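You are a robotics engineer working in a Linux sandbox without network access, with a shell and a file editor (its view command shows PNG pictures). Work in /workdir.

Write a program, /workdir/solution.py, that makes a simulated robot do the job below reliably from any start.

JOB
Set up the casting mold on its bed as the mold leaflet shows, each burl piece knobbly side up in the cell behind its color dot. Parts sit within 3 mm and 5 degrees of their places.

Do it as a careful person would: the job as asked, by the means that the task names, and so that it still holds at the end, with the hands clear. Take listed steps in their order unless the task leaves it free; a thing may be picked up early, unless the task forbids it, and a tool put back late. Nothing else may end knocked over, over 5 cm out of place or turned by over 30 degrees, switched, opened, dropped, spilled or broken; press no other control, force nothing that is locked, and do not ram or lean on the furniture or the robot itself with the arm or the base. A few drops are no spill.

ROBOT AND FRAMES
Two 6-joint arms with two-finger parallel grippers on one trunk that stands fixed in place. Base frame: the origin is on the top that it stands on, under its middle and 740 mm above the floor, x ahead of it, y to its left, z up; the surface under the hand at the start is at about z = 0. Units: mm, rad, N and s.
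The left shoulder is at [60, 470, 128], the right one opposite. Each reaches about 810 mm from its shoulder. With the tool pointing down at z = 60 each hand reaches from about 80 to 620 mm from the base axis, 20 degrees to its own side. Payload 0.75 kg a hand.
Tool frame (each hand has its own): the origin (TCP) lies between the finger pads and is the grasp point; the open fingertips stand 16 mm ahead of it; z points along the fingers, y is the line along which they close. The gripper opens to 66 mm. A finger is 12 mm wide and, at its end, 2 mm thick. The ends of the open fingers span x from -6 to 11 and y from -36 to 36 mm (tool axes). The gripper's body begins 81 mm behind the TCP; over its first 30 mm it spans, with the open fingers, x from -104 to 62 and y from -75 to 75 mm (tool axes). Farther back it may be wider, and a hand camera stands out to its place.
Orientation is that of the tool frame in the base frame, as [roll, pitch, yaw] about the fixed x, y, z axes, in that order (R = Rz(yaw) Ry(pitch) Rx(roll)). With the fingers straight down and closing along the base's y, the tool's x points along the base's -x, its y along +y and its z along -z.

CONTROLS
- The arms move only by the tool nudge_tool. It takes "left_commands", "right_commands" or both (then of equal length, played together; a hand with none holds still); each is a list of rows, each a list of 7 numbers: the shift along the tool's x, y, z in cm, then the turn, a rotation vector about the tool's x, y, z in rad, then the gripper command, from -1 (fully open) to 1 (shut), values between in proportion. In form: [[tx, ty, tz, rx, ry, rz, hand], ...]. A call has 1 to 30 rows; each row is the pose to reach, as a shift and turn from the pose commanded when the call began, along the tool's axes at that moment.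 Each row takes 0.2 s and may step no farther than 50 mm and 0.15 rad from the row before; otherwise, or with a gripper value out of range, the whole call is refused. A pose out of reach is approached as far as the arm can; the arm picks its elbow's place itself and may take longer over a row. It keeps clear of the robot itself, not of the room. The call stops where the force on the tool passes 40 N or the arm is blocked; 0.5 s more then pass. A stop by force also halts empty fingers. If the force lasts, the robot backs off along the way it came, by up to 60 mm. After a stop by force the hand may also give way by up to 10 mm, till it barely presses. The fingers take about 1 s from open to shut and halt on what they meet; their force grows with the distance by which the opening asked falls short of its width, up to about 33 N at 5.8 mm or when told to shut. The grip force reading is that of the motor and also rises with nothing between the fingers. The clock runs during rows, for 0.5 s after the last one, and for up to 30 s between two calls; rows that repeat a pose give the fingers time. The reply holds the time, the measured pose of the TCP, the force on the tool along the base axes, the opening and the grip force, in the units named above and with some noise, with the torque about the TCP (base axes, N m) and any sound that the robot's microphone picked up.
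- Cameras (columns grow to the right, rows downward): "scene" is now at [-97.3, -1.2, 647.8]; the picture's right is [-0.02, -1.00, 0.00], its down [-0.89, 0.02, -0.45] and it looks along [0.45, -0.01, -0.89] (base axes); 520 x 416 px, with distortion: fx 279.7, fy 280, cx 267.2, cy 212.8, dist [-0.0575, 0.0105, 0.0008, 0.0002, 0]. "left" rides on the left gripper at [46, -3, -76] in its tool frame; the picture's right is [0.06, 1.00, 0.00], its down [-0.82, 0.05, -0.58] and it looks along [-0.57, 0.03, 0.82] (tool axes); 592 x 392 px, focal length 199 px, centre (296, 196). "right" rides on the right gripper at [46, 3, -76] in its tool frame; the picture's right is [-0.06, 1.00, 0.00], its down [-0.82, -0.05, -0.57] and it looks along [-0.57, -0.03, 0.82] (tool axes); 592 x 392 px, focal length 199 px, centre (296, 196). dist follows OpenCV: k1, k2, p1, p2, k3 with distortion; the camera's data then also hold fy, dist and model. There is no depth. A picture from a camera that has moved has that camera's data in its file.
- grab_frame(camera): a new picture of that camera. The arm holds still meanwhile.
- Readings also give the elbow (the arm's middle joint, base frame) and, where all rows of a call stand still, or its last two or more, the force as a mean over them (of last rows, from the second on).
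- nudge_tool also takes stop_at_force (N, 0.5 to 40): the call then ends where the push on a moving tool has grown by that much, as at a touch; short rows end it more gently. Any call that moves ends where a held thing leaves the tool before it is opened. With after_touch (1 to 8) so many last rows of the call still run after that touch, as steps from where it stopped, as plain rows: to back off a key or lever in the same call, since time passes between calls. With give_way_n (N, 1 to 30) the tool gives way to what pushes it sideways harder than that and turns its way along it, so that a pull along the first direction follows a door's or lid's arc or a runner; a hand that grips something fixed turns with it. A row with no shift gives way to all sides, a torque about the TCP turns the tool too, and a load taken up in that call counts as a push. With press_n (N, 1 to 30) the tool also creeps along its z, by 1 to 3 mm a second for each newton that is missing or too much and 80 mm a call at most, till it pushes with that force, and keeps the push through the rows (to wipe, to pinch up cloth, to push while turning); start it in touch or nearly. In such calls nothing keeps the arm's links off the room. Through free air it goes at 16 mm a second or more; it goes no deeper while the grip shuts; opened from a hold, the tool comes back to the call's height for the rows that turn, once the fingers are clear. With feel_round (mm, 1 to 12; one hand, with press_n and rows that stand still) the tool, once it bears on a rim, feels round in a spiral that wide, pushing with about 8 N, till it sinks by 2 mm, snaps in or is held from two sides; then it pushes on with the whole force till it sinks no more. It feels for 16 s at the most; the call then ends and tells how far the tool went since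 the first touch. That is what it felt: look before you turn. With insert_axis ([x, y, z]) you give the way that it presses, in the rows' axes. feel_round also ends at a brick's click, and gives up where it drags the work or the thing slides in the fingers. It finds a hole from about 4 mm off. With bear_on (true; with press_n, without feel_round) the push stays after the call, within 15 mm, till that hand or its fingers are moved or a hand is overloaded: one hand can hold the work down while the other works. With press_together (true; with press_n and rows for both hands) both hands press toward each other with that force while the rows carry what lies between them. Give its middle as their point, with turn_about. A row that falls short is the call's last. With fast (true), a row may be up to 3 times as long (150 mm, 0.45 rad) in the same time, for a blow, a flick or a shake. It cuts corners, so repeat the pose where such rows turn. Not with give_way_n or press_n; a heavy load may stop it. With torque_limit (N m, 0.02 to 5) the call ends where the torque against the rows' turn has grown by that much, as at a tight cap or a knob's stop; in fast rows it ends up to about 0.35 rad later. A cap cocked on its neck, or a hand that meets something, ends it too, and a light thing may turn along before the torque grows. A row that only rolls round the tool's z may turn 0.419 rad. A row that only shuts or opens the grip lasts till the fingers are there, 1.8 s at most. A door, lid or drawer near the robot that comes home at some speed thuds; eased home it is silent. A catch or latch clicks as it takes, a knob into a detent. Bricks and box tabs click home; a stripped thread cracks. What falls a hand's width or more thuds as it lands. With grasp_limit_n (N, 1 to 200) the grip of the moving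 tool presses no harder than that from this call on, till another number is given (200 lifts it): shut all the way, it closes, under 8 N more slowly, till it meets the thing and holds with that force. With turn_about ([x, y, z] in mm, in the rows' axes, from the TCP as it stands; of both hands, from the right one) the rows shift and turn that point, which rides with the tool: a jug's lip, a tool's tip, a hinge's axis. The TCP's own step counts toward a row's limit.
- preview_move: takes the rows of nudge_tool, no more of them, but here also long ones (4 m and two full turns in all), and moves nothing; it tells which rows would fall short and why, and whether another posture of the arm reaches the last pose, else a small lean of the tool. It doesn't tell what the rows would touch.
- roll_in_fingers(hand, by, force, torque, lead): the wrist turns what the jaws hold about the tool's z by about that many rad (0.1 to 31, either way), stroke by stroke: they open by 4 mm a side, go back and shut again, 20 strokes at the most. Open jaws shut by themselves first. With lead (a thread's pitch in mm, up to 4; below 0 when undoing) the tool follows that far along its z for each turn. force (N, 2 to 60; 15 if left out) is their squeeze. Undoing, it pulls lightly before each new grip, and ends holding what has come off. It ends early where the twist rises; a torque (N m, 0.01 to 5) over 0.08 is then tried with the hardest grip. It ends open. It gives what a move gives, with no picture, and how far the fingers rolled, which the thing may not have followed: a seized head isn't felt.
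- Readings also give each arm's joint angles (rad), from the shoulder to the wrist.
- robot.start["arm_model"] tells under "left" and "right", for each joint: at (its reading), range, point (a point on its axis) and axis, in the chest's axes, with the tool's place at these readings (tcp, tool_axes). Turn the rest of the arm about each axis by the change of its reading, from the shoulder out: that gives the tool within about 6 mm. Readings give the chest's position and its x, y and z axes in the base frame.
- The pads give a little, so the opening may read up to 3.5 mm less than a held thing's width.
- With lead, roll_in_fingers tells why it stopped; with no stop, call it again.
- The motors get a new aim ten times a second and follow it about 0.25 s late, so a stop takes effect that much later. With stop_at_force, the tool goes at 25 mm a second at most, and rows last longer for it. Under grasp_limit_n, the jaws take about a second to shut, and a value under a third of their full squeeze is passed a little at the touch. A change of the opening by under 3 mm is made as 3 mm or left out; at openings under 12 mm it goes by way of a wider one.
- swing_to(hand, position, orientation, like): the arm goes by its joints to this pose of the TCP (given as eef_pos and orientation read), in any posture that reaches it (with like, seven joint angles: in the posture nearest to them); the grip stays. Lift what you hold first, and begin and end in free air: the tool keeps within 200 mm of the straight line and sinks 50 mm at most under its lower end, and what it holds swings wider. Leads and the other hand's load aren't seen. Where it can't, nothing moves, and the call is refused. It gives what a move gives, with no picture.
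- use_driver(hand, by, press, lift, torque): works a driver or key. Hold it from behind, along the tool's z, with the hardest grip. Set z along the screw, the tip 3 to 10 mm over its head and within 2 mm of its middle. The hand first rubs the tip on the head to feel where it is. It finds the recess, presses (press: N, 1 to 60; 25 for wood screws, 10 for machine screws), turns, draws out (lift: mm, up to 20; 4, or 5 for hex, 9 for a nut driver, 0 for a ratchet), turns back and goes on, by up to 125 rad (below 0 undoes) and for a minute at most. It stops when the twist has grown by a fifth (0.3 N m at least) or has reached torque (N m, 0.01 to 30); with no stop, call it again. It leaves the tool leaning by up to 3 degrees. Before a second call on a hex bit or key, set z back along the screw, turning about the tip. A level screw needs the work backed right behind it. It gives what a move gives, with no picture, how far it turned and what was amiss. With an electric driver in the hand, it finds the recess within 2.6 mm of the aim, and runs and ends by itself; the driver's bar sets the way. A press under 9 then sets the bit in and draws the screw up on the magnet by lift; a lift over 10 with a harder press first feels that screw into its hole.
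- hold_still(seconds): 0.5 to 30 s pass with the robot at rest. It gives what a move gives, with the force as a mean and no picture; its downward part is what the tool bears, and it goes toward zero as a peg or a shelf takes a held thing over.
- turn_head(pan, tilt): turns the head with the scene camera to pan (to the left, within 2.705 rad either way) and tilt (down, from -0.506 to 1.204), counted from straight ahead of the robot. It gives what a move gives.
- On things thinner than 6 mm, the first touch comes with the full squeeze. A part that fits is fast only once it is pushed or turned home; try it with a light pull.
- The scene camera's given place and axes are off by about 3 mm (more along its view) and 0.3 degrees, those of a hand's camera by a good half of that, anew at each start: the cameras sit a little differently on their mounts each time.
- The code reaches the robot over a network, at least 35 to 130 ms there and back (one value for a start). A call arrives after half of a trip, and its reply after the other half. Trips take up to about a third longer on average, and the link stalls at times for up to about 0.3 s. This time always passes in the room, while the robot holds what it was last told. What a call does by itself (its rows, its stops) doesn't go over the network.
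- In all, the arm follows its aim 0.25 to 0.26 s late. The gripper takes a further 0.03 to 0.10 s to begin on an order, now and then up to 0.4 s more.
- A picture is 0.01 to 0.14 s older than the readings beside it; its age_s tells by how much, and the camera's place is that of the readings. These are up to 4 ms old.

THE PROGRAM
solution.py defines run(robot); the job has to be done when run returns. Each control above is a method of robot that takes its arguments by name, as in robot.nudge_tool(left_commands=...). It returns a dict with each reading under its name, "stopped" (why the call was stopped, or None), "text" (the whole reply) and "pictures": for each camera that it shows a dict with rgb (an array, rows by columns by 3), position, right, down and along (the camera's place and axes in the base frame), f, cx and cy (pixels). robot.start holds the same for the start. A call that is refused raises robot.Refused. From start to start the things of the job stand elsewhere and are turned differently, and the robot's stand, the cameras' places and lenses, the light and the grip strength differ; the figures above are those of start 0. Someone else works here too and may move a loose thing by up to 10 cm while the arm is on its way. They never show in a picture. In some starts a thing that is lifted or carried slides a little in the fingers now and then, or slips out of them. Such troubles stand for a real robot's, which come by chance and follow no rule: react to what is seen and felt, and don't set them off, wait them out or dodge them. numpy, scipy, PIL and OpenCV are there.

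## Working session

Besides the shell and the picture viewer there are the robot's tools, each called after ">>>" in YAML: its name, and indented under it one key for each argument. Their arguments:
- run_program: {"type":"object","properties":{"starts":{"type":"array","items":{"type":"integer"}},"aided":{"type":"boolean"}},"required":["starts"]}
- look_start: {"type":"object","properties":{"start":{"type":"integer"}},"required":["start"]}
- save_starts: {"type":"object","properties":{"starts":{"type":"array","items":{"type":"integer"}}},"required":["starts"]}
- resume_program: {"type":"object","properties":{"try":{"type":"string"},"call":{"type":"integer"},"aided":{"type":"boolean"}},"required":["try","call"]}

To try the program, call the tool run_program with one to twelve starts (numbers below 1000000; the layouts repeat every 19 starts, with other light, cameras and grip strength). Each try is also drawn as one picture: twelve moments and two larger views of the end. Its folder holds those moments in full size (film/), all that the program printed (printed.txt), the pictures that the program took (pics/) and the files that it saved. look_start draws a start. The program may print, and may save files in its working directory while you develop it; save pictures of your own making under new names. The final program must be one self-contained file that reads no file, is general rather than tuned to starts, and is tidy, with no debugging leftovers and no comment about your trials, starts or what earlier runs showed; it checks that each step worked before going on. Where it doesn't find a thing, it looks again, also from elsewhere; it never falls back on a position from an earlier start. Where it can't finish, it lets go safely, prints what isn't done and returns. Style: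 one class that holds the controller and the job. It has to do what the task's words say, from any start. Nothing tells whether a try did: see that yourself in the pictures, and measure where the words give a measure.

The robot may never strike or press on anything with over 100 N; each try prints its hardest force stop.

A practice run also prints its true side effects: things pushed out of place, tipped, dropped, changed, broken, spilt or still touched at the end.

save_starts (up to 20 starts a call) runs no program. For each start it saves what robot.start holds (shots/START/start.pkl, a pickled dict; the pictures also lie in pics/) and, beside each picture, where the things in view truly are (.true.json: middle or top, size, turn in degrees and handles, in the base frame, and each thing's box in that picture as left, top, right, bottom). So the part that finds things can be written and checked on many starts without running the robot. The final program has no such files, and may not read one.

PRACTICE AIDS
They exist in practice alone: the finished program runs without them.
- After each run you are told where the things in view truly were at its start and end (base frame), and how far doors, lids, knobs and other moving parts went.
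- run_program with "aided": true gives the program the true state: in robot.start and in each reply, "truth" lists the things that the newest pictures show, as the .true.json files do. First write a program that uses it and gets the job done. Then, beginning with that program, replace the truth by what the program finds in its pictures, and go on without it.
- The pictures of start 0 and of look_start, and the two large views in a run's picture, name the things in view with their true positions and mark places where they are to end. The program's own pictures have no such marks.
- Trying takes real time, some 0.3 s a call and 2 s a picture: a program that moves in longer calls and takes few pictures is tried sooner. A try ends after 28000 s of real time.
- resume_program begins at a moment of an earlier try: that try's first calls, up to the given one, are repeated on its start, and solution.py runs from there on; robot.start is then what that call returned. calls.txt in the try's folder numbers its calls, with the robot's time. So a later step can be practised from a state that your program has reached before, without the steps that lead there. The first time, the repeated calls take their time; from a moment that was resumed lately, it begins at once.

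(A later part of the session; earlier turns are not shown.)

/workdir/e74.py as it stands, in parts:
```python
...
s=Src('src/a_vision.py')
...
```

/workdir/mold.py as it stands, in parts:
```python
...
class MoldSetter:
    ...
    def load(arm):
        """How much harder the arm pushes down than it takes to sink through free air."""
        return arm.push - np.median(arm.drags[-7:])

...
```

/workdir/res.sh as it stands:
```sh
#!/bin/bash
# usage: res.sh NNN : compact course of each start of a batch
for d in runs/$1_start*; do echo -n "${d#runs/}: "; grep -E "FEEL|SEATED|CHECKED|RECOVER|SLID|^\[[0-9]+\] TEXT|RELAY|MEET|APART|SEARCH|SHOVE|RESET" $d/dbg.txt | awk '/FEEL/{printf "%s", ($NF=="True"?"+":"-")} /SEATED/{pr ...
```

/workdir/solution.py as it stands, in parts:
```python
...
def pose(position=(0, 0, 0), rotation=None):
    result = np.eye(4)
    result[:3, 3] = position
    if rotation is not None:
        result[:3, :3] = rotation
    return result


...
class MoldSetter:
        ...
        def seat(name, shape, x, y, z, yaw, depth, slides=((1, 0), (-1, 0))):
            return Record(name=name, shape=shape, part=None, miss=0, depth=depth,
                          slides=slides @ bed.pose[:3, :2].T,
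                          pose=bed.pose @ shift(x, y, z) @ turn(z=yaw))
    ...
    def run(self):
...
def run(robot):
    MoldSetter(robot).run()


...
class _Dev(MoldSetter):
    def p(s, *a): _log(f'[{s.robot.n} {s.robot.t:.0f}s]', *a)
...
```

```bash
cd /workdir && cat hooks.py && cat seg2.sh
```

```text
# ================================================================== DEV HOOKS
import sys as _sys, pickle as _pk, time as _tm, os as _os, traceback as _tb
np.set_printoptions(precision=2, suppress=True, linewidth=200)
_DEG = np.array([1, 1, 1, 57.3, 57.3, 57.3])
_f = None
def _log(*a):
    global _f
    if _f is None: _f = open('dbg.txt', 'w')
    print(*a, file=_f, flush=True)
class _Rec:
    def __init__(s, robot):
        s._r = robot; s.start = robot.start; s.Refused = robot.Refused; s.log = []; s.n = 0; s.truth = None; s.t = 0
    def __getattr__(s, name):
        def call(**kw):
            s.n += 1
            r = getattr(s._r, name)(**kw); s.log.append((name, kw, r)); s.truth = r.get('truth', s.truth); s.t = r.get('time', s.t)
            if r.get('stopped') or 'sound' in r.get('text', '').lower() or 'short' in r.get('text', '').lower(): _log(f'[{s.n}] TEXT', r['text'][:330].replace('\n', ' | '))
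            return r
        return call
def _overlay(view, bodies, name):
    im = cv2.resize(view.image[..., ::-1].clip(0, 255).astype(np.uint8), None, fx=2, fy=2, interpolation=cv2.INTER_CUBIC)
    for b in bodies:
        for u in visible_edges(view, [b], bodies).pixels:
            cv2.circle(im, tuple(((u + .5) * 32 - 8).astype(int)), 12, (0, 0, 255) if b.shape is not YOKE else (255, 255, 0), -1, cv2.LINE_AA, 4)
    cv2.drawContours(im, [c * 2 for c in cv2.findContours(np.uint8(view.clear < .5), cv2.RETR_LIST, cv2.CHAIN_APPROX_NONE)[0]], -1, (0, 160, 160), 1)
    _os.makedirs('dbg', exist_ok=True); cv2.imwrite(f'dbg/{name}.jpg', im, [cv2.IMWRITE_JPEG_QUALITY, 88])
_align = align
_last = []
def align(*a, **k):
    f = _align(*a, **k); _last.append(f); return f
class _Dev(MoldSetter):
    def p(s, *a): _log(f'[{s.robot.n} {s.robot.t:.0f}s]', *a)
    def survey(s, *a, **k):
        r = super().survey(*a, **k); _overlay(s.scene, s.bodies(), f'{s.robot.n:04d}_scene')
        s.p('survey', s.bed.pose[:2, 3], [(q.shape.kind, None if q.pose is None else (carry(q.pose, q.shape.middle).round().astype(int).tolist(), round(q.pose[2, 2]))) for q in s.parts if q.seat is None]); return r
    def look(s, arm, *a, **k):
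        s.view = None
        try: return super().look(arm, *a, **k)
        finally: _overlay(s.view, s.bodies(), f'{s.robot.n:04d}_{arm.name}')
    def calibrate(s, arm, view):
        s.view = view; ok = super().calibrate(arm, view); f = _last[-1]
        s.p('  cal', arm.name, bool(ok), f'{f.matched:.0f}/{f.expected}', f.twist * _DEG); return ok
    def measure_held(s, arm, view):
        h = arm.hold; n = len(_last)
        try: return super().measure_held(arm, view)
        finally: _overlay(view, s.bodies(), f'{s.robot.n:04d}_{arm.name}'); ch = offset(arm.hold, h) * _DEG; s.p('  held' if np.abs(ch).max() < 2 else '  SLID', arm.held.shape.kind, [f'{f.matched:.0f}/{f.expected}' for f in _last[n:]], 'change', ch[::2].round(1), s.true_err(arm.held))
    def identify(s, view, part, *a, **k):
        h = part.pose; n = len(_last); ok = super().identify(view, part, *a, **k)
        s.p('  ident', part.shape.kind, ok, len(_last) - n, [f'{f.matched:.0f}/{f.expected}' for f in sorted(_last[n:], key=lambda f: f.expected / 2 - f.matched)[:3]], offset(part.pose, h) * _DEG, 'z %.1f up' % part.pose[2, 3], part.pose[:3, 2] * 57.3)
        _overlay(view, s.bodies(), f'{s.robot.n:04d}_id'); return ok
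    def plan(s, *a, **k):
        t = _tm.process_time(); q = super().plan(*a, **k)
        s.p('plan', q.part.shape.kind, q.part.pose[:2, 3].round(), q.arm.name, q.seat.name if q.seat else 'FALLEN' if q.goal is None else q.goal[:2, 3], 'cost %.0f' % q.cost, 'lean %.0f' % np.degrees(np.arcsin(-q.grasp.tool[2, 0])), 'w', q.grasp.width, '%.1fs' % (_tm.process_time() - t)); return q
    def creep(s, arm, *tw, **k):
        twist = np.sum(tw, 0)
        try: super().creep(arm, *tw, **k)
        finally:
            e = offset(inverse(s.ref) @ arm.held.pose, np.eye(4)) * _DEG if arm.held and getattr(s, 'ref', None) is not None else offset(arm.tool, s.tgoal) * _DEG
            s.p('    creep', *('%.1f' % v for v in twist * _DEG), '->', *('%.1f' % v for v in e), 'load %.1f' % s.load(arm))
    def descend(s, arm, hold, goal, *a, **k):
        s.tgoal = goal @ inverse(hold); s.p('   descend', a, k); return super().descend(arm, hold, goal, *a, **k)
    def feel_in(s, arm, seat, nominal, *a):
        s.ref = s.aim(seat, nominal); r = super().feel_in(arm, seat, nominal, *a); s.p('FEEL', seat.name, a, r); return r
    def stand_down(s, arm, spot, *a): s.p('RELAY', spot[:2, 3]); s.ref = spot; super().stand_down(arm, spot, *a)
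    def let_go(s, arm, *a): s.tgoal = arm.tool; super().let_go(arm, *a)
    def withdraw(s, *a): s.p('withdraw'); super().withdraw(*a)
    def take(s, *a):
        g = super().take(*a); s.ref = None; return g
    def _unused(s, *a):
        super().take(*a); s.ref = None
    def tap_along(s, arm, *a):
        e = lambda: ' '.join('%.1f' % v for v in offset(inverse(s.ref) @ arm.held.pose, np.eye(4)) * _DEG)
        n = s.robot.n; e0 = e(); super().tap_along(arm, *a); s.p('  TAP', s.robot.n - n, 'calls', e0, '=>', e())
    def true_err(s, part):
        if not s.robot.truth or part is None: return ''
        mid = carry(part.pose, part.shape.middle)
        c = [t for t in s.robot.truth if part.shape.kind in t['name'] and 'holder' not in t['name'] and 'centre' in t]
        if not c: return ''
        t = min(c, key=lambda t: np.linalg.norm(np.array(t['centre']) - mid))
        return 'truth-est %s tilt %s (%.0f)' % ((np.array(t['centre']) - mid).round(1), t.get('tilt'), np.degrees(np.arccos(min(part.pose[2, 2], 1))))
    def aim(s, seat, nominal):
        s.ref = super().aim(seat, nominal); return s.ref
    def work(s):
        s.ref = None
        try: return super().work()
        except Exception as t: s.p("RECOVER", t, "" if isinstance(t, Trouble) else _tb.format_exc()); raise
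    def splay(s, view):
        r = super().splay(view); s.p('  SPLAY %.1f' % r, [f'{f.matched:.0f}/{f.expected}' for f in _last[-4:]]); return r
    def meeting(s, giver, taker):
        t = _tm.process_time(); f, g = super().meeting(giver, taker); s.p('MEET', giver.name, f[:3, 3].round(), 'grasp', g.tool[:3, 3].round(), g.width, '%.1fs' % (_tm.process_time() - t)); s.ref = None; s.meet = 2; return f, g
    def fit_part(s, view, part, *a, **k):
        f = super().fit_part(view, part, *a, **k)
        if getattr(s, 'meet', 0):
            s.meet -= 1; s.p('  taker sees', f'{f.matched:.0f}/{f.expected}', f.twist * _DEG); _overlay(view, [Record(shape=part.shape, pose=f.pose)], f'{s.robot.n:04d}_meet')
        return f
    def grip(s, arm, part, frame, grasp):
        try: super().grip(arm, part, frame, grasp)
        finally: s.p('  grip', arm.name, arm.gap, 'of', grasp.width, (offset(arm.tool, frame @ grasp.tool) * _DEG).round(1))
    def is_seated(s, view, part, seat, *a, **k):
        ok = super().is_seated(view, part, seat, *a, **k)
        s.p('CHECKED' if part.seat else 'SEATED', seat.name, ok, [f'{f.matched:.0f}/{f.expected}' for f in _last[-2:]], '' if part.shape.kind != 'burl' else '%.2f' % hue_share(view, part, s.bodies()), min((offset(inverse(g) @ part.pose, np.eye(4)) * _DEG for g in alike(part.shape, seat.pose)), key=np.linalg.norm))
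        _overlay(view, s.bodies(), f'{s.robot.n:04d}_seat'); return ok
def run(robot):
    cv2.setNumThreads(1); r = _Rec(robot); job = _Dev(r)
    try: job.run()
    finally:
        _pk.dump((r.start, r.log), open('log.pkl', 'wb')); print('cpu %.0f calls %d' % (_tm.process_time(), r.n))
_shove = MoldSetter.shove
def _dev_shove(s, part):
    s.p('SHOVE', part.shape.kind, middle_of(part).round()); s.ref = None; r = _shove(s, part); s.p('SHOVED', r); return r
_Dev.shove = _dev_shove
_askew = MoldSetter.is_askew
def _dev_askew(s, view, part, seat):
    r = _askew(s, view, part, seat)
    if part.shape.kind in ('wall', 'yoke'): s.p('  ASKEW', seat.name, r, ['%.2f' % f.share for f in _last[-3:]])
    return r
_Dev.is_askew = _dev_askew
_apart = MoldSetter.take_apart
def _dev_apart(s):
    s.p('APART'); r = _apart(s); s.p('APARTED', r); return r
_Dev.take_apart = _dev_apart
_search = MoldSetter.search
def _dev_search(s):
    s.p('SEARCH', [q.shape.kind for q in s.missing()]); m = s.missing(); _search(s); s.p('SEARCHED', [None if q.pose is None else (middle_of(q).round().tolist(), round(q.pose[2, 2])) for q in m])
_Dev.search = _dev_search
def _true_off(s, seat):
    t = [t for t in s.robot.truth or [] if t['name'] == seat.name]
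    if not t: return ''
    y = {'b': 38, 'o': 0, 'p': -38}[seat.name[0]]; c = t[0]['centre']
    return 'true %d %d %d' % ((c[0] - 10 + 25) % 50 - 25, (c[1] - y + 25) % 50 - 25, (t[0]['yaw'] + 180) % 180 - 90)
_centre, _reset = MoldSetter.centre, MoldSetter.reset_burl
def _dev_centre(s, arm, part, seat):
    _centre(s, arm, part, seat); s.p('CENTRED', seat.name[:3], '%.1f' % seat.miss, (offset(part.pose, place_in(seat, part)) * _DEG)[[0, 1, 5]].round(1), _true_off(s, seat))
def _dev_reset(s, part, seat, between, goal):
    s.p('RESET', seat.name[:3], '%.1f' % seat.miss, (offset(part.pose, goal) * _DEG)[[0, 1, 5]].round(1), _true_off(s, seat)); s.ref = goal; return _reset(s, part, seat, between, goal)
_Dev.centre, _Dev.reset_burl = _dev_centre, _dev_reset
#!/bin/bash
# usage: seg2.sh RUN a b [width] : the main lines of dbg.txt between two calls
awk -v a=$2 -v b=$3 '{n=substr($1,2)+0} n>=a && n<=b' runs/$1/dbg.txt | grep -v "creep\|descend\|  cal \|  held\|TAP\|withdraw\|SPLAY\|ASKEW\|CHECKED.*True" | cut -c1-${4:-170} | sed 's/ [0-9]*s\]/]/'
```

```bash
cd /workdir && ./res.sh 053 | head -5; ./seg2.sh 053_start128 190 460 200 | head -90; awk '{n=substr($1,2)+0} n>=205 && n<=228' runs/053_start128/dbg.txt | cut -c1-200 | head -60
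```

```text
053_start118: +nw +fw +d4 +d3 +d2 +d1 bb ob reset pb +ly +ry 
053_start124: +nw TR[138] +fw +d4 +d3 +d2 +d1 bb R[603] down ob pb reset +ry +ly 
053_start125: +nw +fw ~+d3 +d2 +d1 +d4 bb TR[554] ?~ob reset ~pb +ly +ry 
053_start126: +nw +fw +d4 +d3 +d2 +d1 bb ob pb reset +ly down +ry 
053_start127: +nw +fw +d4 +d3 +d2 down ~+d1 TR[553] down ~bb ~ob reset pb +ly ~+ry 
[193]   grip right 6.9 of 8.0 [ 0.1 -0.5 -0.9  0.  -0.   0. ]
[226] TEXT time: 366.8 | left_eef_pos: [242.9, 507.4, 171.2] | left_orientation: [3.131, 0.011, -3.067] | left_wrist_force: [-0.9, -0.2, -0.2] | left_moment: [-0.01, 0.02, -0.02] | left_finger_gap: 65
[226] RECOVER the right arm stopped: stopped in row 2 (right hand): the force on the tool passed its limit at 40 N (the readings are from after the stop); the commanded pose is now the measured o
[234] RELAY [ 103.59 -103.13]
[239]   SLID divider ['127/213', '196/250'] change [ 3.1 -1.   7.6] 
[258] survey [255.44 -49.34] [('divider', ([193, -274, 24], 1)), ('divider', ([107, -102, 19], 1)), ('divider', ([206, -316, 24], 1)), ('divider', ([219, -357, 24], 1)), ('burl', ([323, -245, 15]
[261] CHECKED near wall False ['24/234', '201/338']  [ 0.54 -0.54 -0.15 -0.16  0.05 -0.1 ]
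[266] CHECKED near wall False ['21/229', '257/321']  [ 0.54 -0.54 -0.15 -0.16  0.05 -0.1 ]
[270] CHECKED near wall False ['30/166', '212/254']  [ 0.54 -0.54 -0.15 -0.16  0.05 -0.1 ]
[274] CHECKED near wall False ['39/169', '100/112']  [ 0.54 -0.54 -0.15 -0.16  0.05 -0.1 ]
[274] RECOVER out of place: near wall 
[278] survey [255.44 -49.34] [('wall', ([214, -50, 37], 1)), ('divider', ([107, -102, 19], 1)), ('divider', ([193, -274, 24], 1)), ('divider', ([219, -357, 24], 1)), ('divider', ([206, -316, 24],
[281] plan wall [214. -50.] right FALLEN cost 4 lean 0 w 12.0 0.1s
[285]   ident wall True 8 ['171/191', '164/183', '130/184'] [ -0.45  -0.62   0.21  -0.15  -0.04 179.62] z 14.3 up [-0.09 -0.03 57.3 ]
[288] SEATED near wall False ['16/186', '133/163']  [ 1.07 -1.33  5.91  0.09  0.03 -9.15]
[291] SEATED near wall False ['25/139', '182/202']  [ 1.07 -1.33  5.91  0.09  0.03 -9.15]
[291] plan wall [213. -50.] right FALLEN cost 5 lean 10 w 12.0 0.1s
[293]   ident wall True 4 ['153/172', '145/165', '124/186'] [ 0.    0.11  0.15 -0.01 -0.01  0.04] z 14.5 up [-0.1  -0.01 57.3 ]
[307]   grip right 11.1 of 12.0 [-0.2 -1.2 -1.1 -0.3 -0.1 -0.1]
[328] RELAY [ 131.86 -158.32]
[331]   SLID wall ['55/170', '108/165'] change [ 1.8 21.7 -3.5] 
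[349] survey [255.44 -49.34] [('wall', ([135, -159, 23], 1)), ('divider', ([193, -274, 24], 1)), ('divider', ([107, -102, 19], 1)), ('divider', ([206, -316, 24], 1)), ('divider', ([219, -357, 24]
[349] plan wall [ 135. -159.] right near wall cost 14 lean -12 w 12.0 0.1s
[353]   ident wall True 8 ['196/217', '189/208', '146/217'] [ -1.89  -0.34   0.14  -0.14  -0.01 179.59] z 0.1 up [-0.09 -0.   57.3 ]
[353] plan wall [ 133. -159.] right near wall cost 9 lean 10 w 12.0 0.1s
[357]   ident wall True 4 ['160/175', '156/169', '128/180'] [-0.03  0.23  0.13 -0.02  0.02 -0.03] z 0.3 up [-0.07  0.01 57.3 ]
[371]   grip right 11.1 of 12.0 [ 1.3 -0.2 -1.   0.3 -0.2 -0.1]
[373] TEXT time: 612.2 | left_eef_pos: [245.2, 505.4, 170.3] | left_orientation: [-3.136, 0.03, -3.063] | left_wrist_force: [0.3, 0.4, -1.1] | left_moment: [0.03, 0.01, 0.01] | left_finger_gap: 65.7 |
[373] RECOVER the right arm stopped: stopped in row 7 (right hand): the held thing left the tool; the commanded pose is now the measured one 
[379] survey [255.44 -49.34] [('wall', ([130, -159, 23], 1)), ('divider', ([107, -102, 19], 1)), ('divider', ([193, -274, 24], 1)), ('divider', ([206, -316, 24], 1)), ('divider', ([219, -357, 24]
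[382] plan wall [ 130. -159.] right near wall cost 14 lean -12 w 12.0 0.1s
[387]   ident wall True 8 ['194/217', '187/208', '144/209'] [ -2.23  -0.98   0.16   0.04  -0.03 179.57] z 0.2 up [ 0.03 -0.02 57.3 ]
[387] plan wall [ 128. -160.] right near wall cost 13 lean 0 w 12.0 0.1s
[391]   ident wall True 4 ['175/195', '169/188', '145/211'] [-0.08  0.02  0.1  -0.04  0.04  0.02] z 0.3 up [ 0.07  0.03 57.3 ]
[404]   grip right 11.1 of 12.0 [ 0.4  0.3 -2.1 -0.1 -0.1  0.1]
[406] TEXT time: 667.9 | left_eef_pos: [249.3, 506.7, 174.6] | left_orientation: [-3.134, 0.024, -3.066] | left_wrist_force: [-0.4, 0.6, -0.6] | left_moment: [0.02, -0.07, -0.01] | left_finger_gap: 65
[406] RECOVER the right arm stopped: stopped in row 7 (right hand): the held thing left the tool; the commanded pose is now the measured one 
[412] survey [255.44 -49.34] [('wall', ([125, -163, 23], 1)), ('divider', ([193, -274, 24], 1)), ('divider', ([107, -102, 19], 1)), ('divider', ([206, -316, 24], 1)), ('divider', ([219, -357, 24]
[415] plan wall [ 125. -163.] right near wall cost 16 lean -12 w 12.0 0.1s
[420]   ident wall True 8 ['192/217', '185/208', '147/254'] [ -2.2   -0.85   0.16  -0.02   0.03 179.65] z 0.2 up [-0.01  0.02 57.3 ]
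[420] plan wall [ 122. -164.] right near wall cost 10 lean 10 w 12.0 0.1s
[420] SHOVE wall [ 122. -164.   23.]
[449] survey [255.44 -49.34] [('wall', ([99, -224, 23], 1)), ('divider', ([193, -274, 24], 1)), ('divider', ([107, -102, 19], 1)), ('divider', ([206, -316, 24], 1)), ('divider', ([219, -357, 24],
[449] SHOVED True
[449] plan wall [  99. -224.] right near wall cost 12 lean 0 w 12.0 0.1s
[455]   ident wall True 8 ['358/383', '348/374', '133/198'] [ -2.79  -0.2    0.04  -0.33  -0.   179.62] z 0.0 up [-0.21 -0.   57.3 ]
[455] plan wall [  96. -224.] right near wall cost 12 lean 0 w 12.0 0.1s
[459]   ident wall True 4 ['179/198', '172/191', '151/210'] [ 0.5  -0.51  0.11 -0.06 -0.01  0.1 ] z 0.2 up [-0.22  0.06 57.3 ]
[205 334s]     creep -0.5 0.0 -1.8 0.0 0.0 0.1 -> 0.7 2.6 52.2 9.8 0.0 0.2 load -0.9
[206 334s]   cal right True 349/402 [-0.17  0.05  0.05  0.04  0.03 -0.05]
[206 334s]   held divider ['170/215', '170/215'] change [ 0.  -0.1 -0.2] 
[206 334s]    descend (1.5,) {'stride': 1.5}
[207 336s]     creep -0.6 -0.5 -1.5 0.0 0.0 0.0 -> -0.2 1.1 49.7 9.6 -0.1 0.2 load -0.8
[208 338s]     creep 0.0 0.5 -1.5 0.0 0.0 0.0 -> -0.2 1.7 49.4 9.6 -0.1 0.3 load 0.2
[209 339s]     creep 0.0 0.0 -1.5 0.0 0.0 -0.2 -> 0.2 1.7 48.6 9.7 -0.1 -0.0 load 0.6
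[210 341s]     creep 0.0 0.0 -1.5 0.0 0.0 0.0 -> 0.2 2.2 46.7 9.7 -0.1 -0.1 load 0.5
[211 342s]     creep 0.0 -0.3 -1.5 0.0 0.0 0.0 -> -0.2 2.2 45.4 9.7 -0.1 -0.3 load -0.2
[212 344s]     creep 0.0 -0.3 -1.5 0.0 0.0 0.2 -> -0.4 1.2 43.6 9.7 -0.1 -0.3 load 0.0
[213 345s]     creep 0.3 0.4 -1.5 0.0 0.0 0.2 -> -1.2 0.2 40.1 9.7 -0.1 0.1 load -2.6
[214 347s]     creep 0.0 0.0 -1.0 0.0 0.0 0.0 -> -1.2 0.3 38.8 9.5 -0.1 0.1 load -1.2
[215 348s]     creep 0.0 0.0 -1.0 0.0 0.0 0.0 -> -1.2 0.3 38.2 9.5 -0.1 0.1 load -3.0
[216 350s]     creep 0.0 0.0 -1.0 0.0 0.0 0.0 -> -1.0 0.7 38.0 9.5 -0.1 0.1 load -0.8
[217 352s]     creep 0.0 0.0 -1.0 0.0 0.0 0.0 -> -0.9 0.9 37.8 9.6 -0.1 0.1 load -0.7
[218 353s]     creep 0.0 0.0 -1.0 0.0 0.0 0.0 -> -0.4 1.4 36.3 9.7 -0.1 0.1 load -1.2
[219 355s]     creep 0.0 0.0 -1.0 0.0 0.0 0.0 -> -0.1 1.6 35.3 9.7 -0.1 -0.0 load -0.7
[220 356s]     creep 0.0 0.0 -1.0 0.0 0.0 0.0 -> -0.3 1.5 34.6 9.7 -0.1 0.1 load 1.8
[221 358s]     creep 0.0 0.0 -1.0 0.0 0.0 0.0 -> -0.1 1.7 34.4 9.8 -0.2 -0.0 load 3.5
[222 360s]     creep 0.0 0.0 0.0 0.0 0.0 0.0 -> -0.1 1.7 34.2 9.8 -0.2 -0.0 load 3.5
[222 360s]   TAP 9 calls -1.2 0.2 40.1 9.7 -0.1 0.1 => -0.1 1.7 34.2 9.8 -0.2 -0.0
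[223 362s]     creep 0.0 -1.4 -1.2 -2.8 0.0 0.0 -> -1.0 0.6 32.6 7.4 -0.2 -0.0 load -0.9
[224 364s]     creep 0.7 -0.7 -1.8 -3.1 0.0 0.0 -> -1.8 0.3 28.9 4.2 -0.0 -0.0 load -3.2
[225 366s]     creep 1.2 -0.5 -1.8 -2.9 0.0 0.0 -> -1.8 -0.2 27.3 1.4 0.2 -0.0 load -3.1
[226] TEXT time: 366.8 | left_eef_pos: [242.9, 507.4, 171.2] | left_orientation: [3.131, 0.011, -3.067] | left_wrist_force: [-0.9, -0.2, -0.2] | left_moment: [-0.01, 0.02, -0.02] | left_finger_gap: 65
[226 367s]     creep 1.3 0.0 -1.8 -1.0 0.0 0.0 -> -0.7 -0.8 27.5 1.3 0.4 -0.2 load -3.5
[226 367s] RECOVER the right arm stopped: stopped in row 2 (right hand): the force on the tool passed its limit at 40 N (the readings are from after the stop); the commanded pose is now the measured o
[226 367s] withdraw
[227 368s]     creep 0.0 0.0 3.0 0.0 0.0 0.0 -> -1.1 2.2 -12.3 -8.6 0.6 -0.1 load -4.6
[228 370s]     creep 0.5 0.0 3.0 0.0 0.0 0.0 -> -1.7 1.2 -11.2 -9.0 0.6 0.0 load -7.4
```

View /workdir/runs/053_start128/film.png

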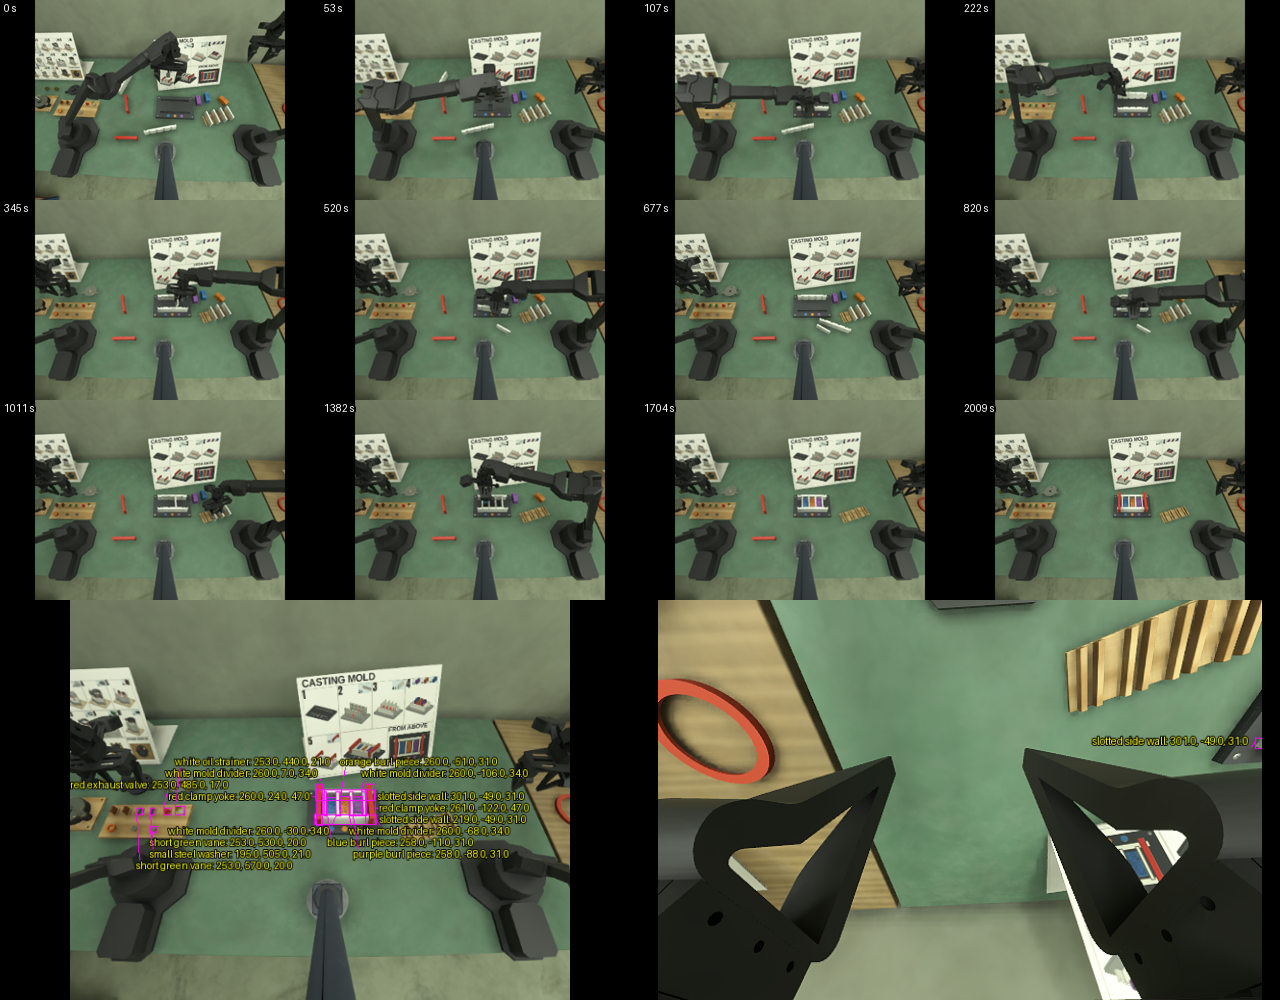

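```bash
cd /workdir && python - <<'EOF'
import pickle, numpy as np
start, log = pickle.load(open('runs/053_start128/log.pkl','rb'))
for n in range(218,236):
    name, kw, r = log[n-1]
    print(n, name, r.get('right_wrist_force'), r.get('right_moment'), r.get('right_eef_pos'), r.get('right_finger_gap'), np.round(r.get('right_joint angles'),3) if 'right_joint angles' in r else '')
print(log[225][2]['text'][-700:])
print(np.round(log[225][1]['right_commands'],3))
EOF
ls runs/053_start128/dbg | sed -n 20,50p | tr '\n' ' '; awk '{n=substr($1,2)+0} n>=196 && n<=204' runs/053_start128/dbg.txt | cut -c1-200; awk '{n=substr($1,2)+0} n>=228 && n<=240' runs/053_start128/dbg.txt | cut -c1-200
```

```text
218 nudge_tool [-0.5, -1.2, 2.0] [-0.09, 0.0, 0.04] [254.7, -70.0, 78.8] 6.9 [1.093 0.279 0.    1.717 0.068 0.986 0.984]
219 nudge_tool [-1.1, 0.8, 2.5] [-0.22, -0.03, 0.01] [255.0, -69.8, 77.8] 6.9 [1.093 0.281 0.    1.719 0.068 0.984 0.984]
220 nudge_tool [1.3, 2.0, 5.0] [-0.26, -0.09, -0.01] [254.8, -69.9, 77.1] 6.9 [1.093 0.283 0.    1.719 0.068 0.981 0.984]
221 nudge_tool [1.6, 2.2, 6.7] [-0.29, -0.12, 0.01] [254.9, -69.8, 76.9] 6.9 [1.093 0.283 0.    1.721 0.07  0.977 0.984]
222 nudge_tool [1.1, 2.1, 6.7] [-0.28, -0.12, -0.04] [254.9, -69.8, 76.7] 6.9 [1.093 0.283 0.    1.721 0.07  0.977 0.984]
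223 nudge_tool [-2.4, -5.9, 2.3] [0.22, -0.09, -0.05] [254.1, -69.4, 75.3] 6.9 [1.103 0.304 0.    1.689 0.042 1.023 1.011]
224 nudge_tool [-3.3, -4.3, 0.0] [0.27, -0.03, -0.11] [253.6, -67.8, 71.7] 6.9 [1.117 0.34  0.    1.642 0.01  1.084 1.042]
225 nudge_tool [-3.9, -5.3, 0.1] [0.3, 0.0, -0.05] [253.8, -66.8, 70.1] 6.9 [ 1.126  0.372  0.     1.597 -0.009  1.141  1.058]
226 nudge_tool [1.0, 0.2, -0.3] [-0.17, 0.08, 0.0] [255.1, -67.3, 70.3] 6.9 [ 1.122  0.375  0.     1.59  -0.007  1.15   1.058]
227 nudge_tool [-0.2, -1.3, -1.4] [0.19, -0.07, -0.01] [254.4, -67.4, 70.3] 6.9 [ 1.124  0.375  0.     1.59  -0.007  1.154  1.058]
228 nudge_tool [-1.8, -4.3, -4.2] [0.17, -0.08, 0.0] [253.9, -68.3, 71.4] 6.9 [ 1.124  0.375  0.     1.587 -0.007  1.162  1.058]
229 nudge_tool [-0.1, -0.3, -4.6] [0.18, -0.03, -0.02] [254.1, -68.0, 71.9] 6.9 [ 1.124  0.375  0.     1.585 -0.007  1.162  1.058]
230 nudge_tool [-1.1, -1.4, -4.8] [0.17, -0.07, -0.02] [254.3, -67.3, 74.8] 6.9 [ 1.124  0.374  0.     1.576 -0.007  1.175  1.056]
231 nudge_tool [1.0, 2.6, -3.5] [-0.11, -0.04, 0.07] [255.3, -67.0, 75.5] 6.9 [ 1.122  0.374  0.     1.574 -0.007  1.173  1.058]
232 nudge_tool [1.3, 2.3, -4.5] [0.14, -0.16, 0.03] [255.2, -67.4, 78.6] 6.9 [ 1.122  0.367  0.     1.574 -0.007  1.178  1.058]
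233 nudge_tool [-0.1, -1.3, -4.5] [0.11, -0.11, 0.0] [255.2, -66.9, 81.6] 6.9 [ 1.122  0.365  0.     1.566 -0.007  1.19   1.058]
234 nudge_tool [2.2, 4.0, -5.1] [0.12, -0.13, 0.05] [255.0, -67.2, 85.0] 6.9 [ 1.122  0.358  0.     1.564 -0.007  1.194  1.059]
235 nudge_tool [0.0, 0.7, -5.1] [0.09, -0.13, 0.02] [251.0, -67.4, 120.3] 6.9 [1.121 0.312 0.    1.511 0.016 1.288 1.051]
449.0, 412.0]
right_eef_pos: [255.1, -67.3, 70.3]
right_orientation: [3.122, 0.019, -3.075]
right_wrist_force: [1.0, 0.2, -0.3]
right_moment: [-0.17, 0.08, 0.0]
right_finger_gap: 6.9
right_gripper_force: 24.9
right_joint angles: [1.122, 0.375, 0.0, 1.59, -0.007, 1.15, 1.058]
right_elbow: [131.9, -321.0, 385.0]
right joints allow a turn about the tool's z of: [1.92, -4.014]
chest position: [0.1, 0.2, 128.0]
chest axes: [[1.0, 0.0, 0.0], [0.0, 1.0, 0.0], [0.0, 0.0, 1.0]]
head pan, tilt: [0.0, 1.051]
stops so far: 1, the hardest at 40 N
stopped in row 2 (right hand): the force on the tool passed its limit at 40 N (the readings are from after the stop); the commanded pose is now the measured one
[[-0.043  0.015  0.062  0.006  0.     0.     1.   ]
 [-0.086  0.03   0.124  0.012  0.001  0.     1.   ]
 [-0.129  0.044  0.186  0.018  0.001  0.     1.   ]
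 [-0.129  0.044  0.186  0.018  0.001  0.     1.   ]
 [-0.129  0.044  0.186  0.018  0.001  0.     1.   ]]
0109_id.jpg 0109_left.jpg 0111_id.jpg 0111_left.jpg 0131_left.jpg 0137_left.jpg 0174_left.jpg 0174_seat.jpg 0179_id.jpg 0179_right.jpg 0181_id.jpg 0181_right.jpg 0198_right.jpg 0206_right.jpg 0239_right.jpg 0258_scene.jpg 0261_left.jpg 0261_seat.jpg 0266_right.jpg 0266_seat.jpg 0270_left.jpg 0270_seat.jpg 0274_right.jpg 0274_seat.jpg 0278_scene.jpg 0281_left.jpg 0281_seat.jpg 0285_id.jpg 0285_right.jpg 0288_right.jpg 0288_seat.jpg [198 323s]   cal right True 362/443 [ 0.76  0.27  0.03  0.06  0.2  -0.02]
[198 323s]   held divider ['168/216', '167/214'] change [ 0.   0.  -0.1] 
[199 324s]    descend (12,) {}
[200 326s]     creep 0.0 -0.3 -2.0 0.0 0.0 0.2 -> 0.4 1.5 63.1 9.8 -0.1 0.3 load 0.1
[201 328s]     creep -0.3 0.0 -2.0 0.0 0.0 -0.2 -> 0.6 1.6 60.8 9.8 -0.0 -0.1 load -0.2
[202 329s]     creep -0.4 0.0 -2.0 0.0 0.0 0.0 -> 0.1 0.5 58.3 9.7 0.1 -0.1 load -1.1
[203 331s]     creep 0.0 0.9 -2.0 0.0 0.0 0.0 -> 0.5 1.3 56.5 9.8 -0.1 -0.2 load -0.1
[204 332s]     creep -0.3 0.4 -2.0 0.0 0.0 0.1 -> 0.8 1.8 54.1 9.6 -0.0 -0.2 load 0.2
[228 370s]     creep 0.5 0.0 3.0 0.0 0.0 0.0 -> -1.7 1.2 -11.2 -9.0 0.6 0.0 load -7.4
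[229 372s]     creep 0.9 0.9 3.0 0.4 0.0 -0.1 -> -1.5 1.6 -10.7 -8.9 0.6 0.0 load -7.8
[230 373s]     creep 0.8 0.6 3.0 0.0 0.0 -0.1 -> -1.3 2.2 -7.8 -9.0 0.6 0.1 load -8.0
[231 375s]     creep 0.7 0.0 3.0 0.4 0.0 -0.1 -> -0.3 2.5 -7.1 -8.8 0.6 -0.0 load -6.7
[232 376s]     creep 0.0 0.0 3.0 0.0 0.0 0.0 -> -0.4 2.1 -4.1 -8.7 0.6 -0.1 load -7.7
[233 378s]     creep 0.0 0.0 3.0 0.0 0.0 0.0 -> -0.4 2.6 -1.1 -8.7 0.6 -0.1 load -7.7
[234 380s]     creep 0.0 0.0 3.0 0.0 0.0 0.0 -> -0.7 2.3 2.3 -8.6 0.6 -0.2 load -8.3
[234 380s] RELAY [ 103.59 -103.13]
[239 390s]   cal right False 57/175 [-0.13 -0.25  0.06  0.06  0.02 -0.01]
[239 390s]   SLID divider ['127/213', '196/250'] change [ 3.1 -1.   7.6] 
[240 392s]    descend (3,) {'stride': 3}
```

```bash
cd /workdir && python - <<'EOF'
import cv2, numpy as np
d='runs/053_start128/dbg/'
ims=[cv2.imread(d+n) for n in ('0206_right.jpg','0239_right.jpg','0261_left.jpg','0266_right.jpg')]
ims=[cv2.resize(i,(888,588)) for i in ims]
cv2.imwrite('tmp/m128.png', np.vstack([np.hstack(ims[:2]),np.hstack(ims[2:])]))
EOF
```

```text
(no output)
```

View /workdir/tmp/m128.png

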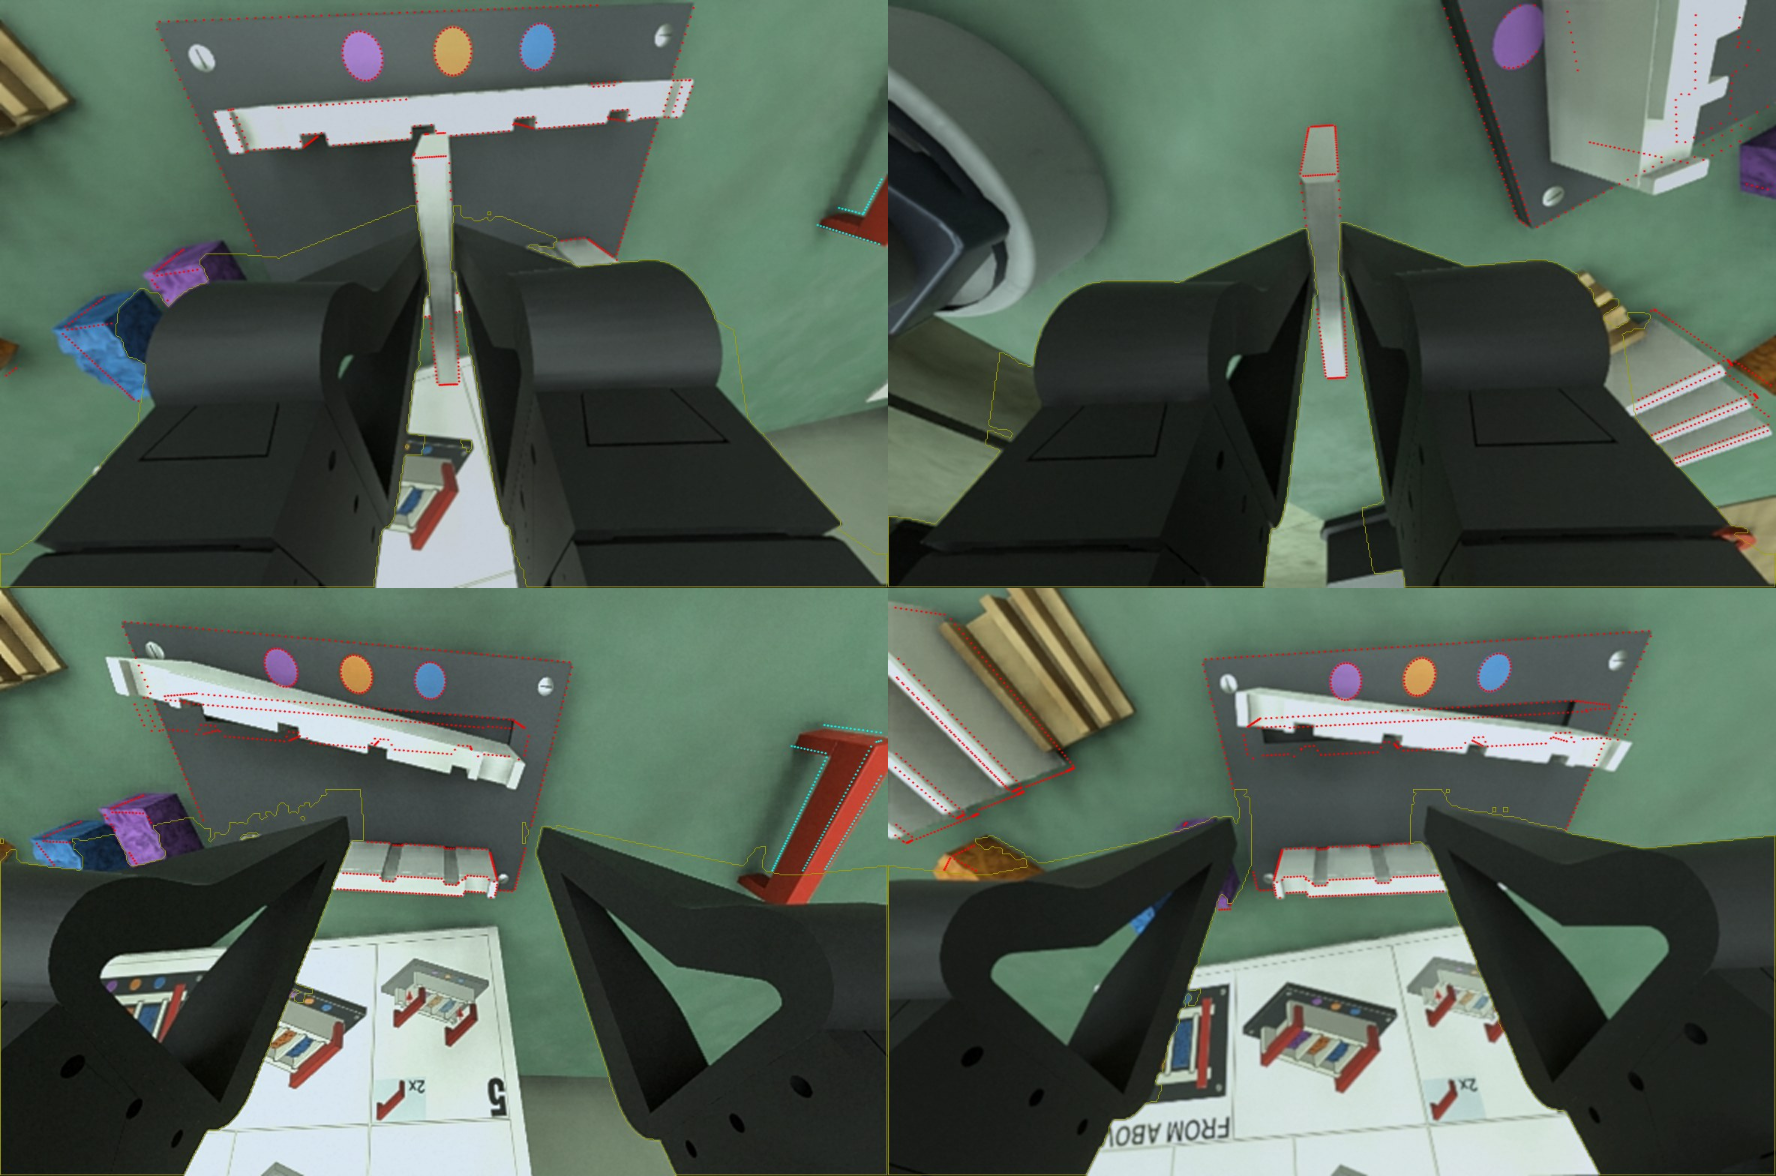

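```bash
cd /workdir && ls runs/053_start128 && grep -H "CENTRED\|RESET" runs/053_start*/dbg.txt | sed 's/runs.053_start//; s/.dbg.txt:/ /; s/ [0-9]*s\]/]/' | cut -c1-100
```

```text
calls.txt
dbg
dbg.txt
film
film.png
log.pkl
pics
printed.txt
solution.py
118 [565] CENTRED blu 1.6 [ 0.4 -2.1 -1.4] 
118 [628] RESET ora 2.1 [ 1.9  0.9 -1.6] 
118 [652] CENTRED ora 1.3 [-0.2  0.4 -0.8] 
118 [709] CENTRED pur 1.4 [0.5 0.7 0.7] 
124 [597] CENTRED blu 0.7 [-0.6  0.2 -1. ] 
124 [705] CENTRED ora 0.4 [ 0.4  0.2 -1.2] 
124 [761] RESET pur 2.0 [-0.2 -2.  -0.3] 
124 [802] CENTRED pur 1.0 [-0.9  0.5 -0.9] 
125 [537] CENTRED blu 1.5 [-0.9 -1.1 -0.5] 
125 [629] RESET ora 2.2 [0.2 2.2 0.4] 
125 [661] CENTRED ora 0.4 [-0.3  0.3  0.8] 
125 [718] CENTRED pur 1.1 [-1.1  0.2  0.7] 
126 [551] CENTRED blu 1.2 [-0.2 -1.2 -0.1] 
126 [606] CENTRED ora 0.7 [-0.4  0.5  0.8] 
126 [662] RESET pur 2.2 [-0.8 -2.   0. ] 
126 [702] CENTRED pur 0.4 [ 0.4 -0.1  0.6] 
127 [652] CENTRED blu 0.7 [-0.5  0.6 -0.6] 
127 [721] RESET ora 1.8 [-0.9  1.5  0.3] 
127 [761] CENTRED ora 1.3 [-1.3  0.2  0.9] 
127 [823] CENTRED pur 0.8 [-0.8 -0.2  1.6] 
128 [903] CENTRED blu 1.4 [-1.3  0.6 -0.8] 
128 [959] RESET ora 2.3 [-2.3  0.1 -1.8] 
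128 [997] CENTRED ora 1.2 [-1.2  0.3 -0.5] 
128 [1052] RESET pur 1.9 [-1.9 -0.2 -2.3] 
128 [1076] CENTRED pur 1.3 [-1.3  0.2 -2.3] 
129 [629] CENTRED blu 1.7 [-1.5  0.8  2.2] 
129 [694] RESET ora 2.2 [0.9 2.1 0.1] 
129 [735] CENTRED ora 0.6 [0.  0.4 0.3] 
129 [790] CENTRED pur 0.7 [-0.2 -0.9  0.1] 
130 [656] CENTRED blu 1.5 [ 0.3 -1.3  2.1] 
130 [724] RESET ora 2.0 [ 0.7 -1.9 -0.7] 
130 [759] CENTRED ora 0.9 [-0.2 -0.8 -2. ] 
130 [816] CENTRED pur 0.6 [ 0.5 -0.5 -0.9] 
131 [629] CENTRED blu 1.2 [ 1.1  0.5 -0.7] 
131 [684] RESET ora 2.6 [-2.3  1.3 -0. ] 
131 [725] RESET ora 2.8 [-2.3  1.6 -0.1] 
131 [760] CENTRED ora 1.4 [-0.9  1.3  0.3] 
131 [832] CENTRED pur 1.6 [-0.4 -1.6 -0.5] 
132 [628] CENTRED blu 1.1 [-0.8  1.2  0.3] 
132 [692] RESET ora 2.0 [1.7 0.9 0.2] 
132 [731] CENTRED ora 0.5 [0.4 0.5 0.3] 
132 [801] CENTRED pur 1.2 [-0.2  1.4  0.3] 
133 [659] CENTRED blu 0.6 [-0.5 -0.4 -1.4] 
133 [725] CENTRED ora 0.9 [ 0.7 -0.4 -0.5] 
133 [787] RESET pur 1.9 [-0.8  1.7 -0.1] 
133 [822] CENTRED pur 1.3 [-1.2 -0.   1.8] 
134 [555] CENTRED blu 1.4 [0.4 1.4 0.9] 
134 [614] CENTRED ora 1.7 [-1.7  0.   3.3] 
134 [669] RESET pur 2.6 [-1.1 -2.4  0.9] 
134 [706] RESET pur 1.9 [-0.9 -1.6  0.9] 
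134 [746] CENTRED pur 1.1 [ 0.8  1.  -0.2] 
```

```bash
cd /workdir && cat t58.py; cat replay.py | head -40; nproc; free -g | head -2
```

```text
"""t58.py RUN N : replay with the run's own harness up to call N; pickles the job state"""
import pickle, importlib.util, sys, os
def job(run,upto):
    start, log = pickle.load(open(f'/workdir/runs/{run}/log.pkl', 'rb'))
    spec = importlib.util.spec_from_file_location('old', f'/workdir/runs/{run}/solution.py'); m = importlib.util.module_from_spec(spec); spec.loader.exec_module(m)
    class End(BaseException): pass
    class Fake:
        class Refused(Exception): pass
        def __init__(s): s.start = start; s.n = 0
        def __getattr__(s, name):
            def call(**kw):
                if s.n >= upto or log[s.n][0] != name: raise End
                s.n += 1; return log[s.n - 1][2]
            return call
    m._log = m._overlay = lambda *a, **k: None
    J=[]; init=m._Dev.__init__
    def f(s,r): init(s,r); J.append(s)
    m._Dev.__init__=f
    cwd=os.getcwd(); os.chdir('/workdir/tmp')
    try: m.run(Fake())
    except End: pass
    os.chdir(cwd)
    return m,J[0]
"""replay.py RUN : rerun that run's own solution.py on its log; dump cases (one per picture use) to tmp/cases_RUN.pkl"""
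import sys, os, pickle, importlib.util, numpy as np, tempfile, copy
def cases(run):
    out = f'/workdir/tmp/cases_{run}.pkl'
    if os.path.exists(out): return pickle.load(open(out, 'rb'))
    start, log = pickle.load(open(f'/workdir/runs/{run}/log.pkl', 'rb'))
    spec = importlib.util.spec_from_file_location('old', f'/workdir/runs/{run}/solution.py'); m = importlib.util.module_from_spec(spec); spec.loader.exec_module(m)
    class End(BaseException): pass
    class Fake:
        class Refused(Exception): pass
        def __init__(s): s.start = start; s.n = 0; s.t = 0; s.truth = None
        def __getattr__(s, name):
            def call(**kw):
                if s.n >= len(log) or log[s.n][0] != name: raise End
                s.n += 1; return log[s.n - 1][2]
            return call
    f = Fake(); res = []
    def snap(job, what, view, part, arm=None, **k):
        res.append(dict(what=what, n=f.n, picture=log[f.n - 1][2]['pictures'], camera=view.camera.copy(), clear=view.clear > .5, index=[i for i, p in enumerate(job.parts) if p is part][0],
            poses=[None if p.pose is None else p.pose.copy() for p in job.parts], bed=job.bed.pose, tool=arm and arm.tool.copy(), hold=arm and arm.hold.copy(), truth=log[f.n - 1][2].get('truth'), **k))
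    m._log = m._overlay = lambda *a, **k: None
    class J(m._Dev):
        def measure_held(s, arm, view, *a, **k):
            snap(s, 'held', view, arm.held, arm); return super().measure_held(arm, view, *a, **k)
        def identify(s, view, part, *a, **k):
            snap(s, 'id', view, part); return super().identify(view, part, *a, **k)
        def look(s, arm, *a, **k):
            v = super().look(arm, *a, **k); snap(s, 'look', v, s.parts[0], seated=[q.seat and q.seat.name for q in s.parts]); return v
        def is_seated(s, view, part, seat, *a, **k):
            snap(s, 'seat', view, part, seat=seat.pose); return super().is_seated(view, part, seat, *a, **k)
    try: J(f).run()
    except End: pass
    print(run, 'replayed', f.n, 'of', len(log)); pickle.dump(res, open(out, 'wb')); return res
def restore(M, c):
    """A job of module M in the state of a case: (job, view, part, arm)."""
    R = M.Record; job = M.MoldSetter.__new__(M.MoldSetter)
    job.bed = R(shape=M.BED, pose=c["bed"]); job.seats = job.make_seats(job.bed); job.leaflets = []
    job.parts = [R(shape=s, pose=p, guesses=[], eye=np.array([-97, 0, 648.]), seat=None) for s, p in zip([M.WALL] * 2 + [M.DIVIDER] * 4 + list(M.BURLS.values()) + [M.YOKE] * 2, c['poses'])]
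    view = M.make_view(next(iter(c['picture'].values()))); view.camera = c['camera'].copy(); view.clear = np.float32(c['clear'])
    part = job.parts[c['index']]
2
               total        used        free      shared  buff/cache   available
Mem:               3           0           3           0           0           3
```

```bash
cd /workdir && cat > t67.py <<'EOF'
"""dump the last overhead measurement of each burl of a run"""
import os; os.environ['OPENBLAS_NUM_THREADS']='1'
import pickle, importlib.util, sys, numpy as np
def dump(run):
    start, log = pickle.load(open(f'/workdir/runs/{run}/log.pkl', 'rb'))
    spec = importlib.util.spec_from_file_location('old', f'/workdir/runs/{run}/solution.py'); m = importlib.util.module_from_spec(spec); spec.loader.exec_module(m)
    class End(BaseException): pass
    class Fake:
        class Refused(Exception): pass
        def __init__(s): s.start = start; s.n = 0; s.t=0; s.truth=None
        def __getattr__(s, name):
            def call(**kw):
                if s.n >= len(log) or log[s.n][0] != name: raise End
                s.n += 1; return log[s.n - 1][2]
            return call
    m._log = m._overlay = lambda *a, **k: None
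    f=Fake(); res=[]
    class J(m._Dev):
        def look(s, arm):
            v=super().look(arm); s.lastview=v
            res.append(dict(what='look', n=f.n, picture=log[f.n-1][2]['pictures'][arm.name], camera=v.camera.copy(), clear=v.clear>.5, bed=s.bed.pose.copy(),
               poses=[None if p.pose is None else p.pose.copy() for p in s.parts], seated=[p.seat and p.seat.name for p in s.parts], held=arm.held is not None))
            return v
        def centre(s, arm, part, seat):
            super().centre(arm, part, seat)
            res[-1].update(what='centre', name=seat.name, seat=seat.pose.copy(), index=[i for i,p in enumerate(s.parts) if p is part][0], pose=part.pose.copy(), miss=seat.miss)
    try: J(f).run()
    except End: pass
    first=[i for i,r in enumerate(res) if r['what']=='centre'][0]
    pickle.dump(res[first-1:], open(f'/workdir/tmp/burl_{run}.pkl','wb')); print(run, f.n, len(log), len(res)-first, flush=True)
for r in sys.argv[1:]: dump(r)
EOF
(python t67.py 053_start118 053_start12{4,5,6,7,8} & python t67.py 053_start129 053_start13{0,1,2,3,4} ; wait) 2>&1 | grep -v "Trouble\|mold is"
```

```text
053_start118 891 891 26
053_start129 949 949 26
053_start130 969 969 26
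053_start124 970 970 32
053_start125 880 880 30
053_start131 996 996 32
053_start126 897 897 29
053_start132 966 966 26
053_start127 986 986 26
053_start133 982 982 26
053_start134 956 956 31
053_start128 1253 1253 28
```

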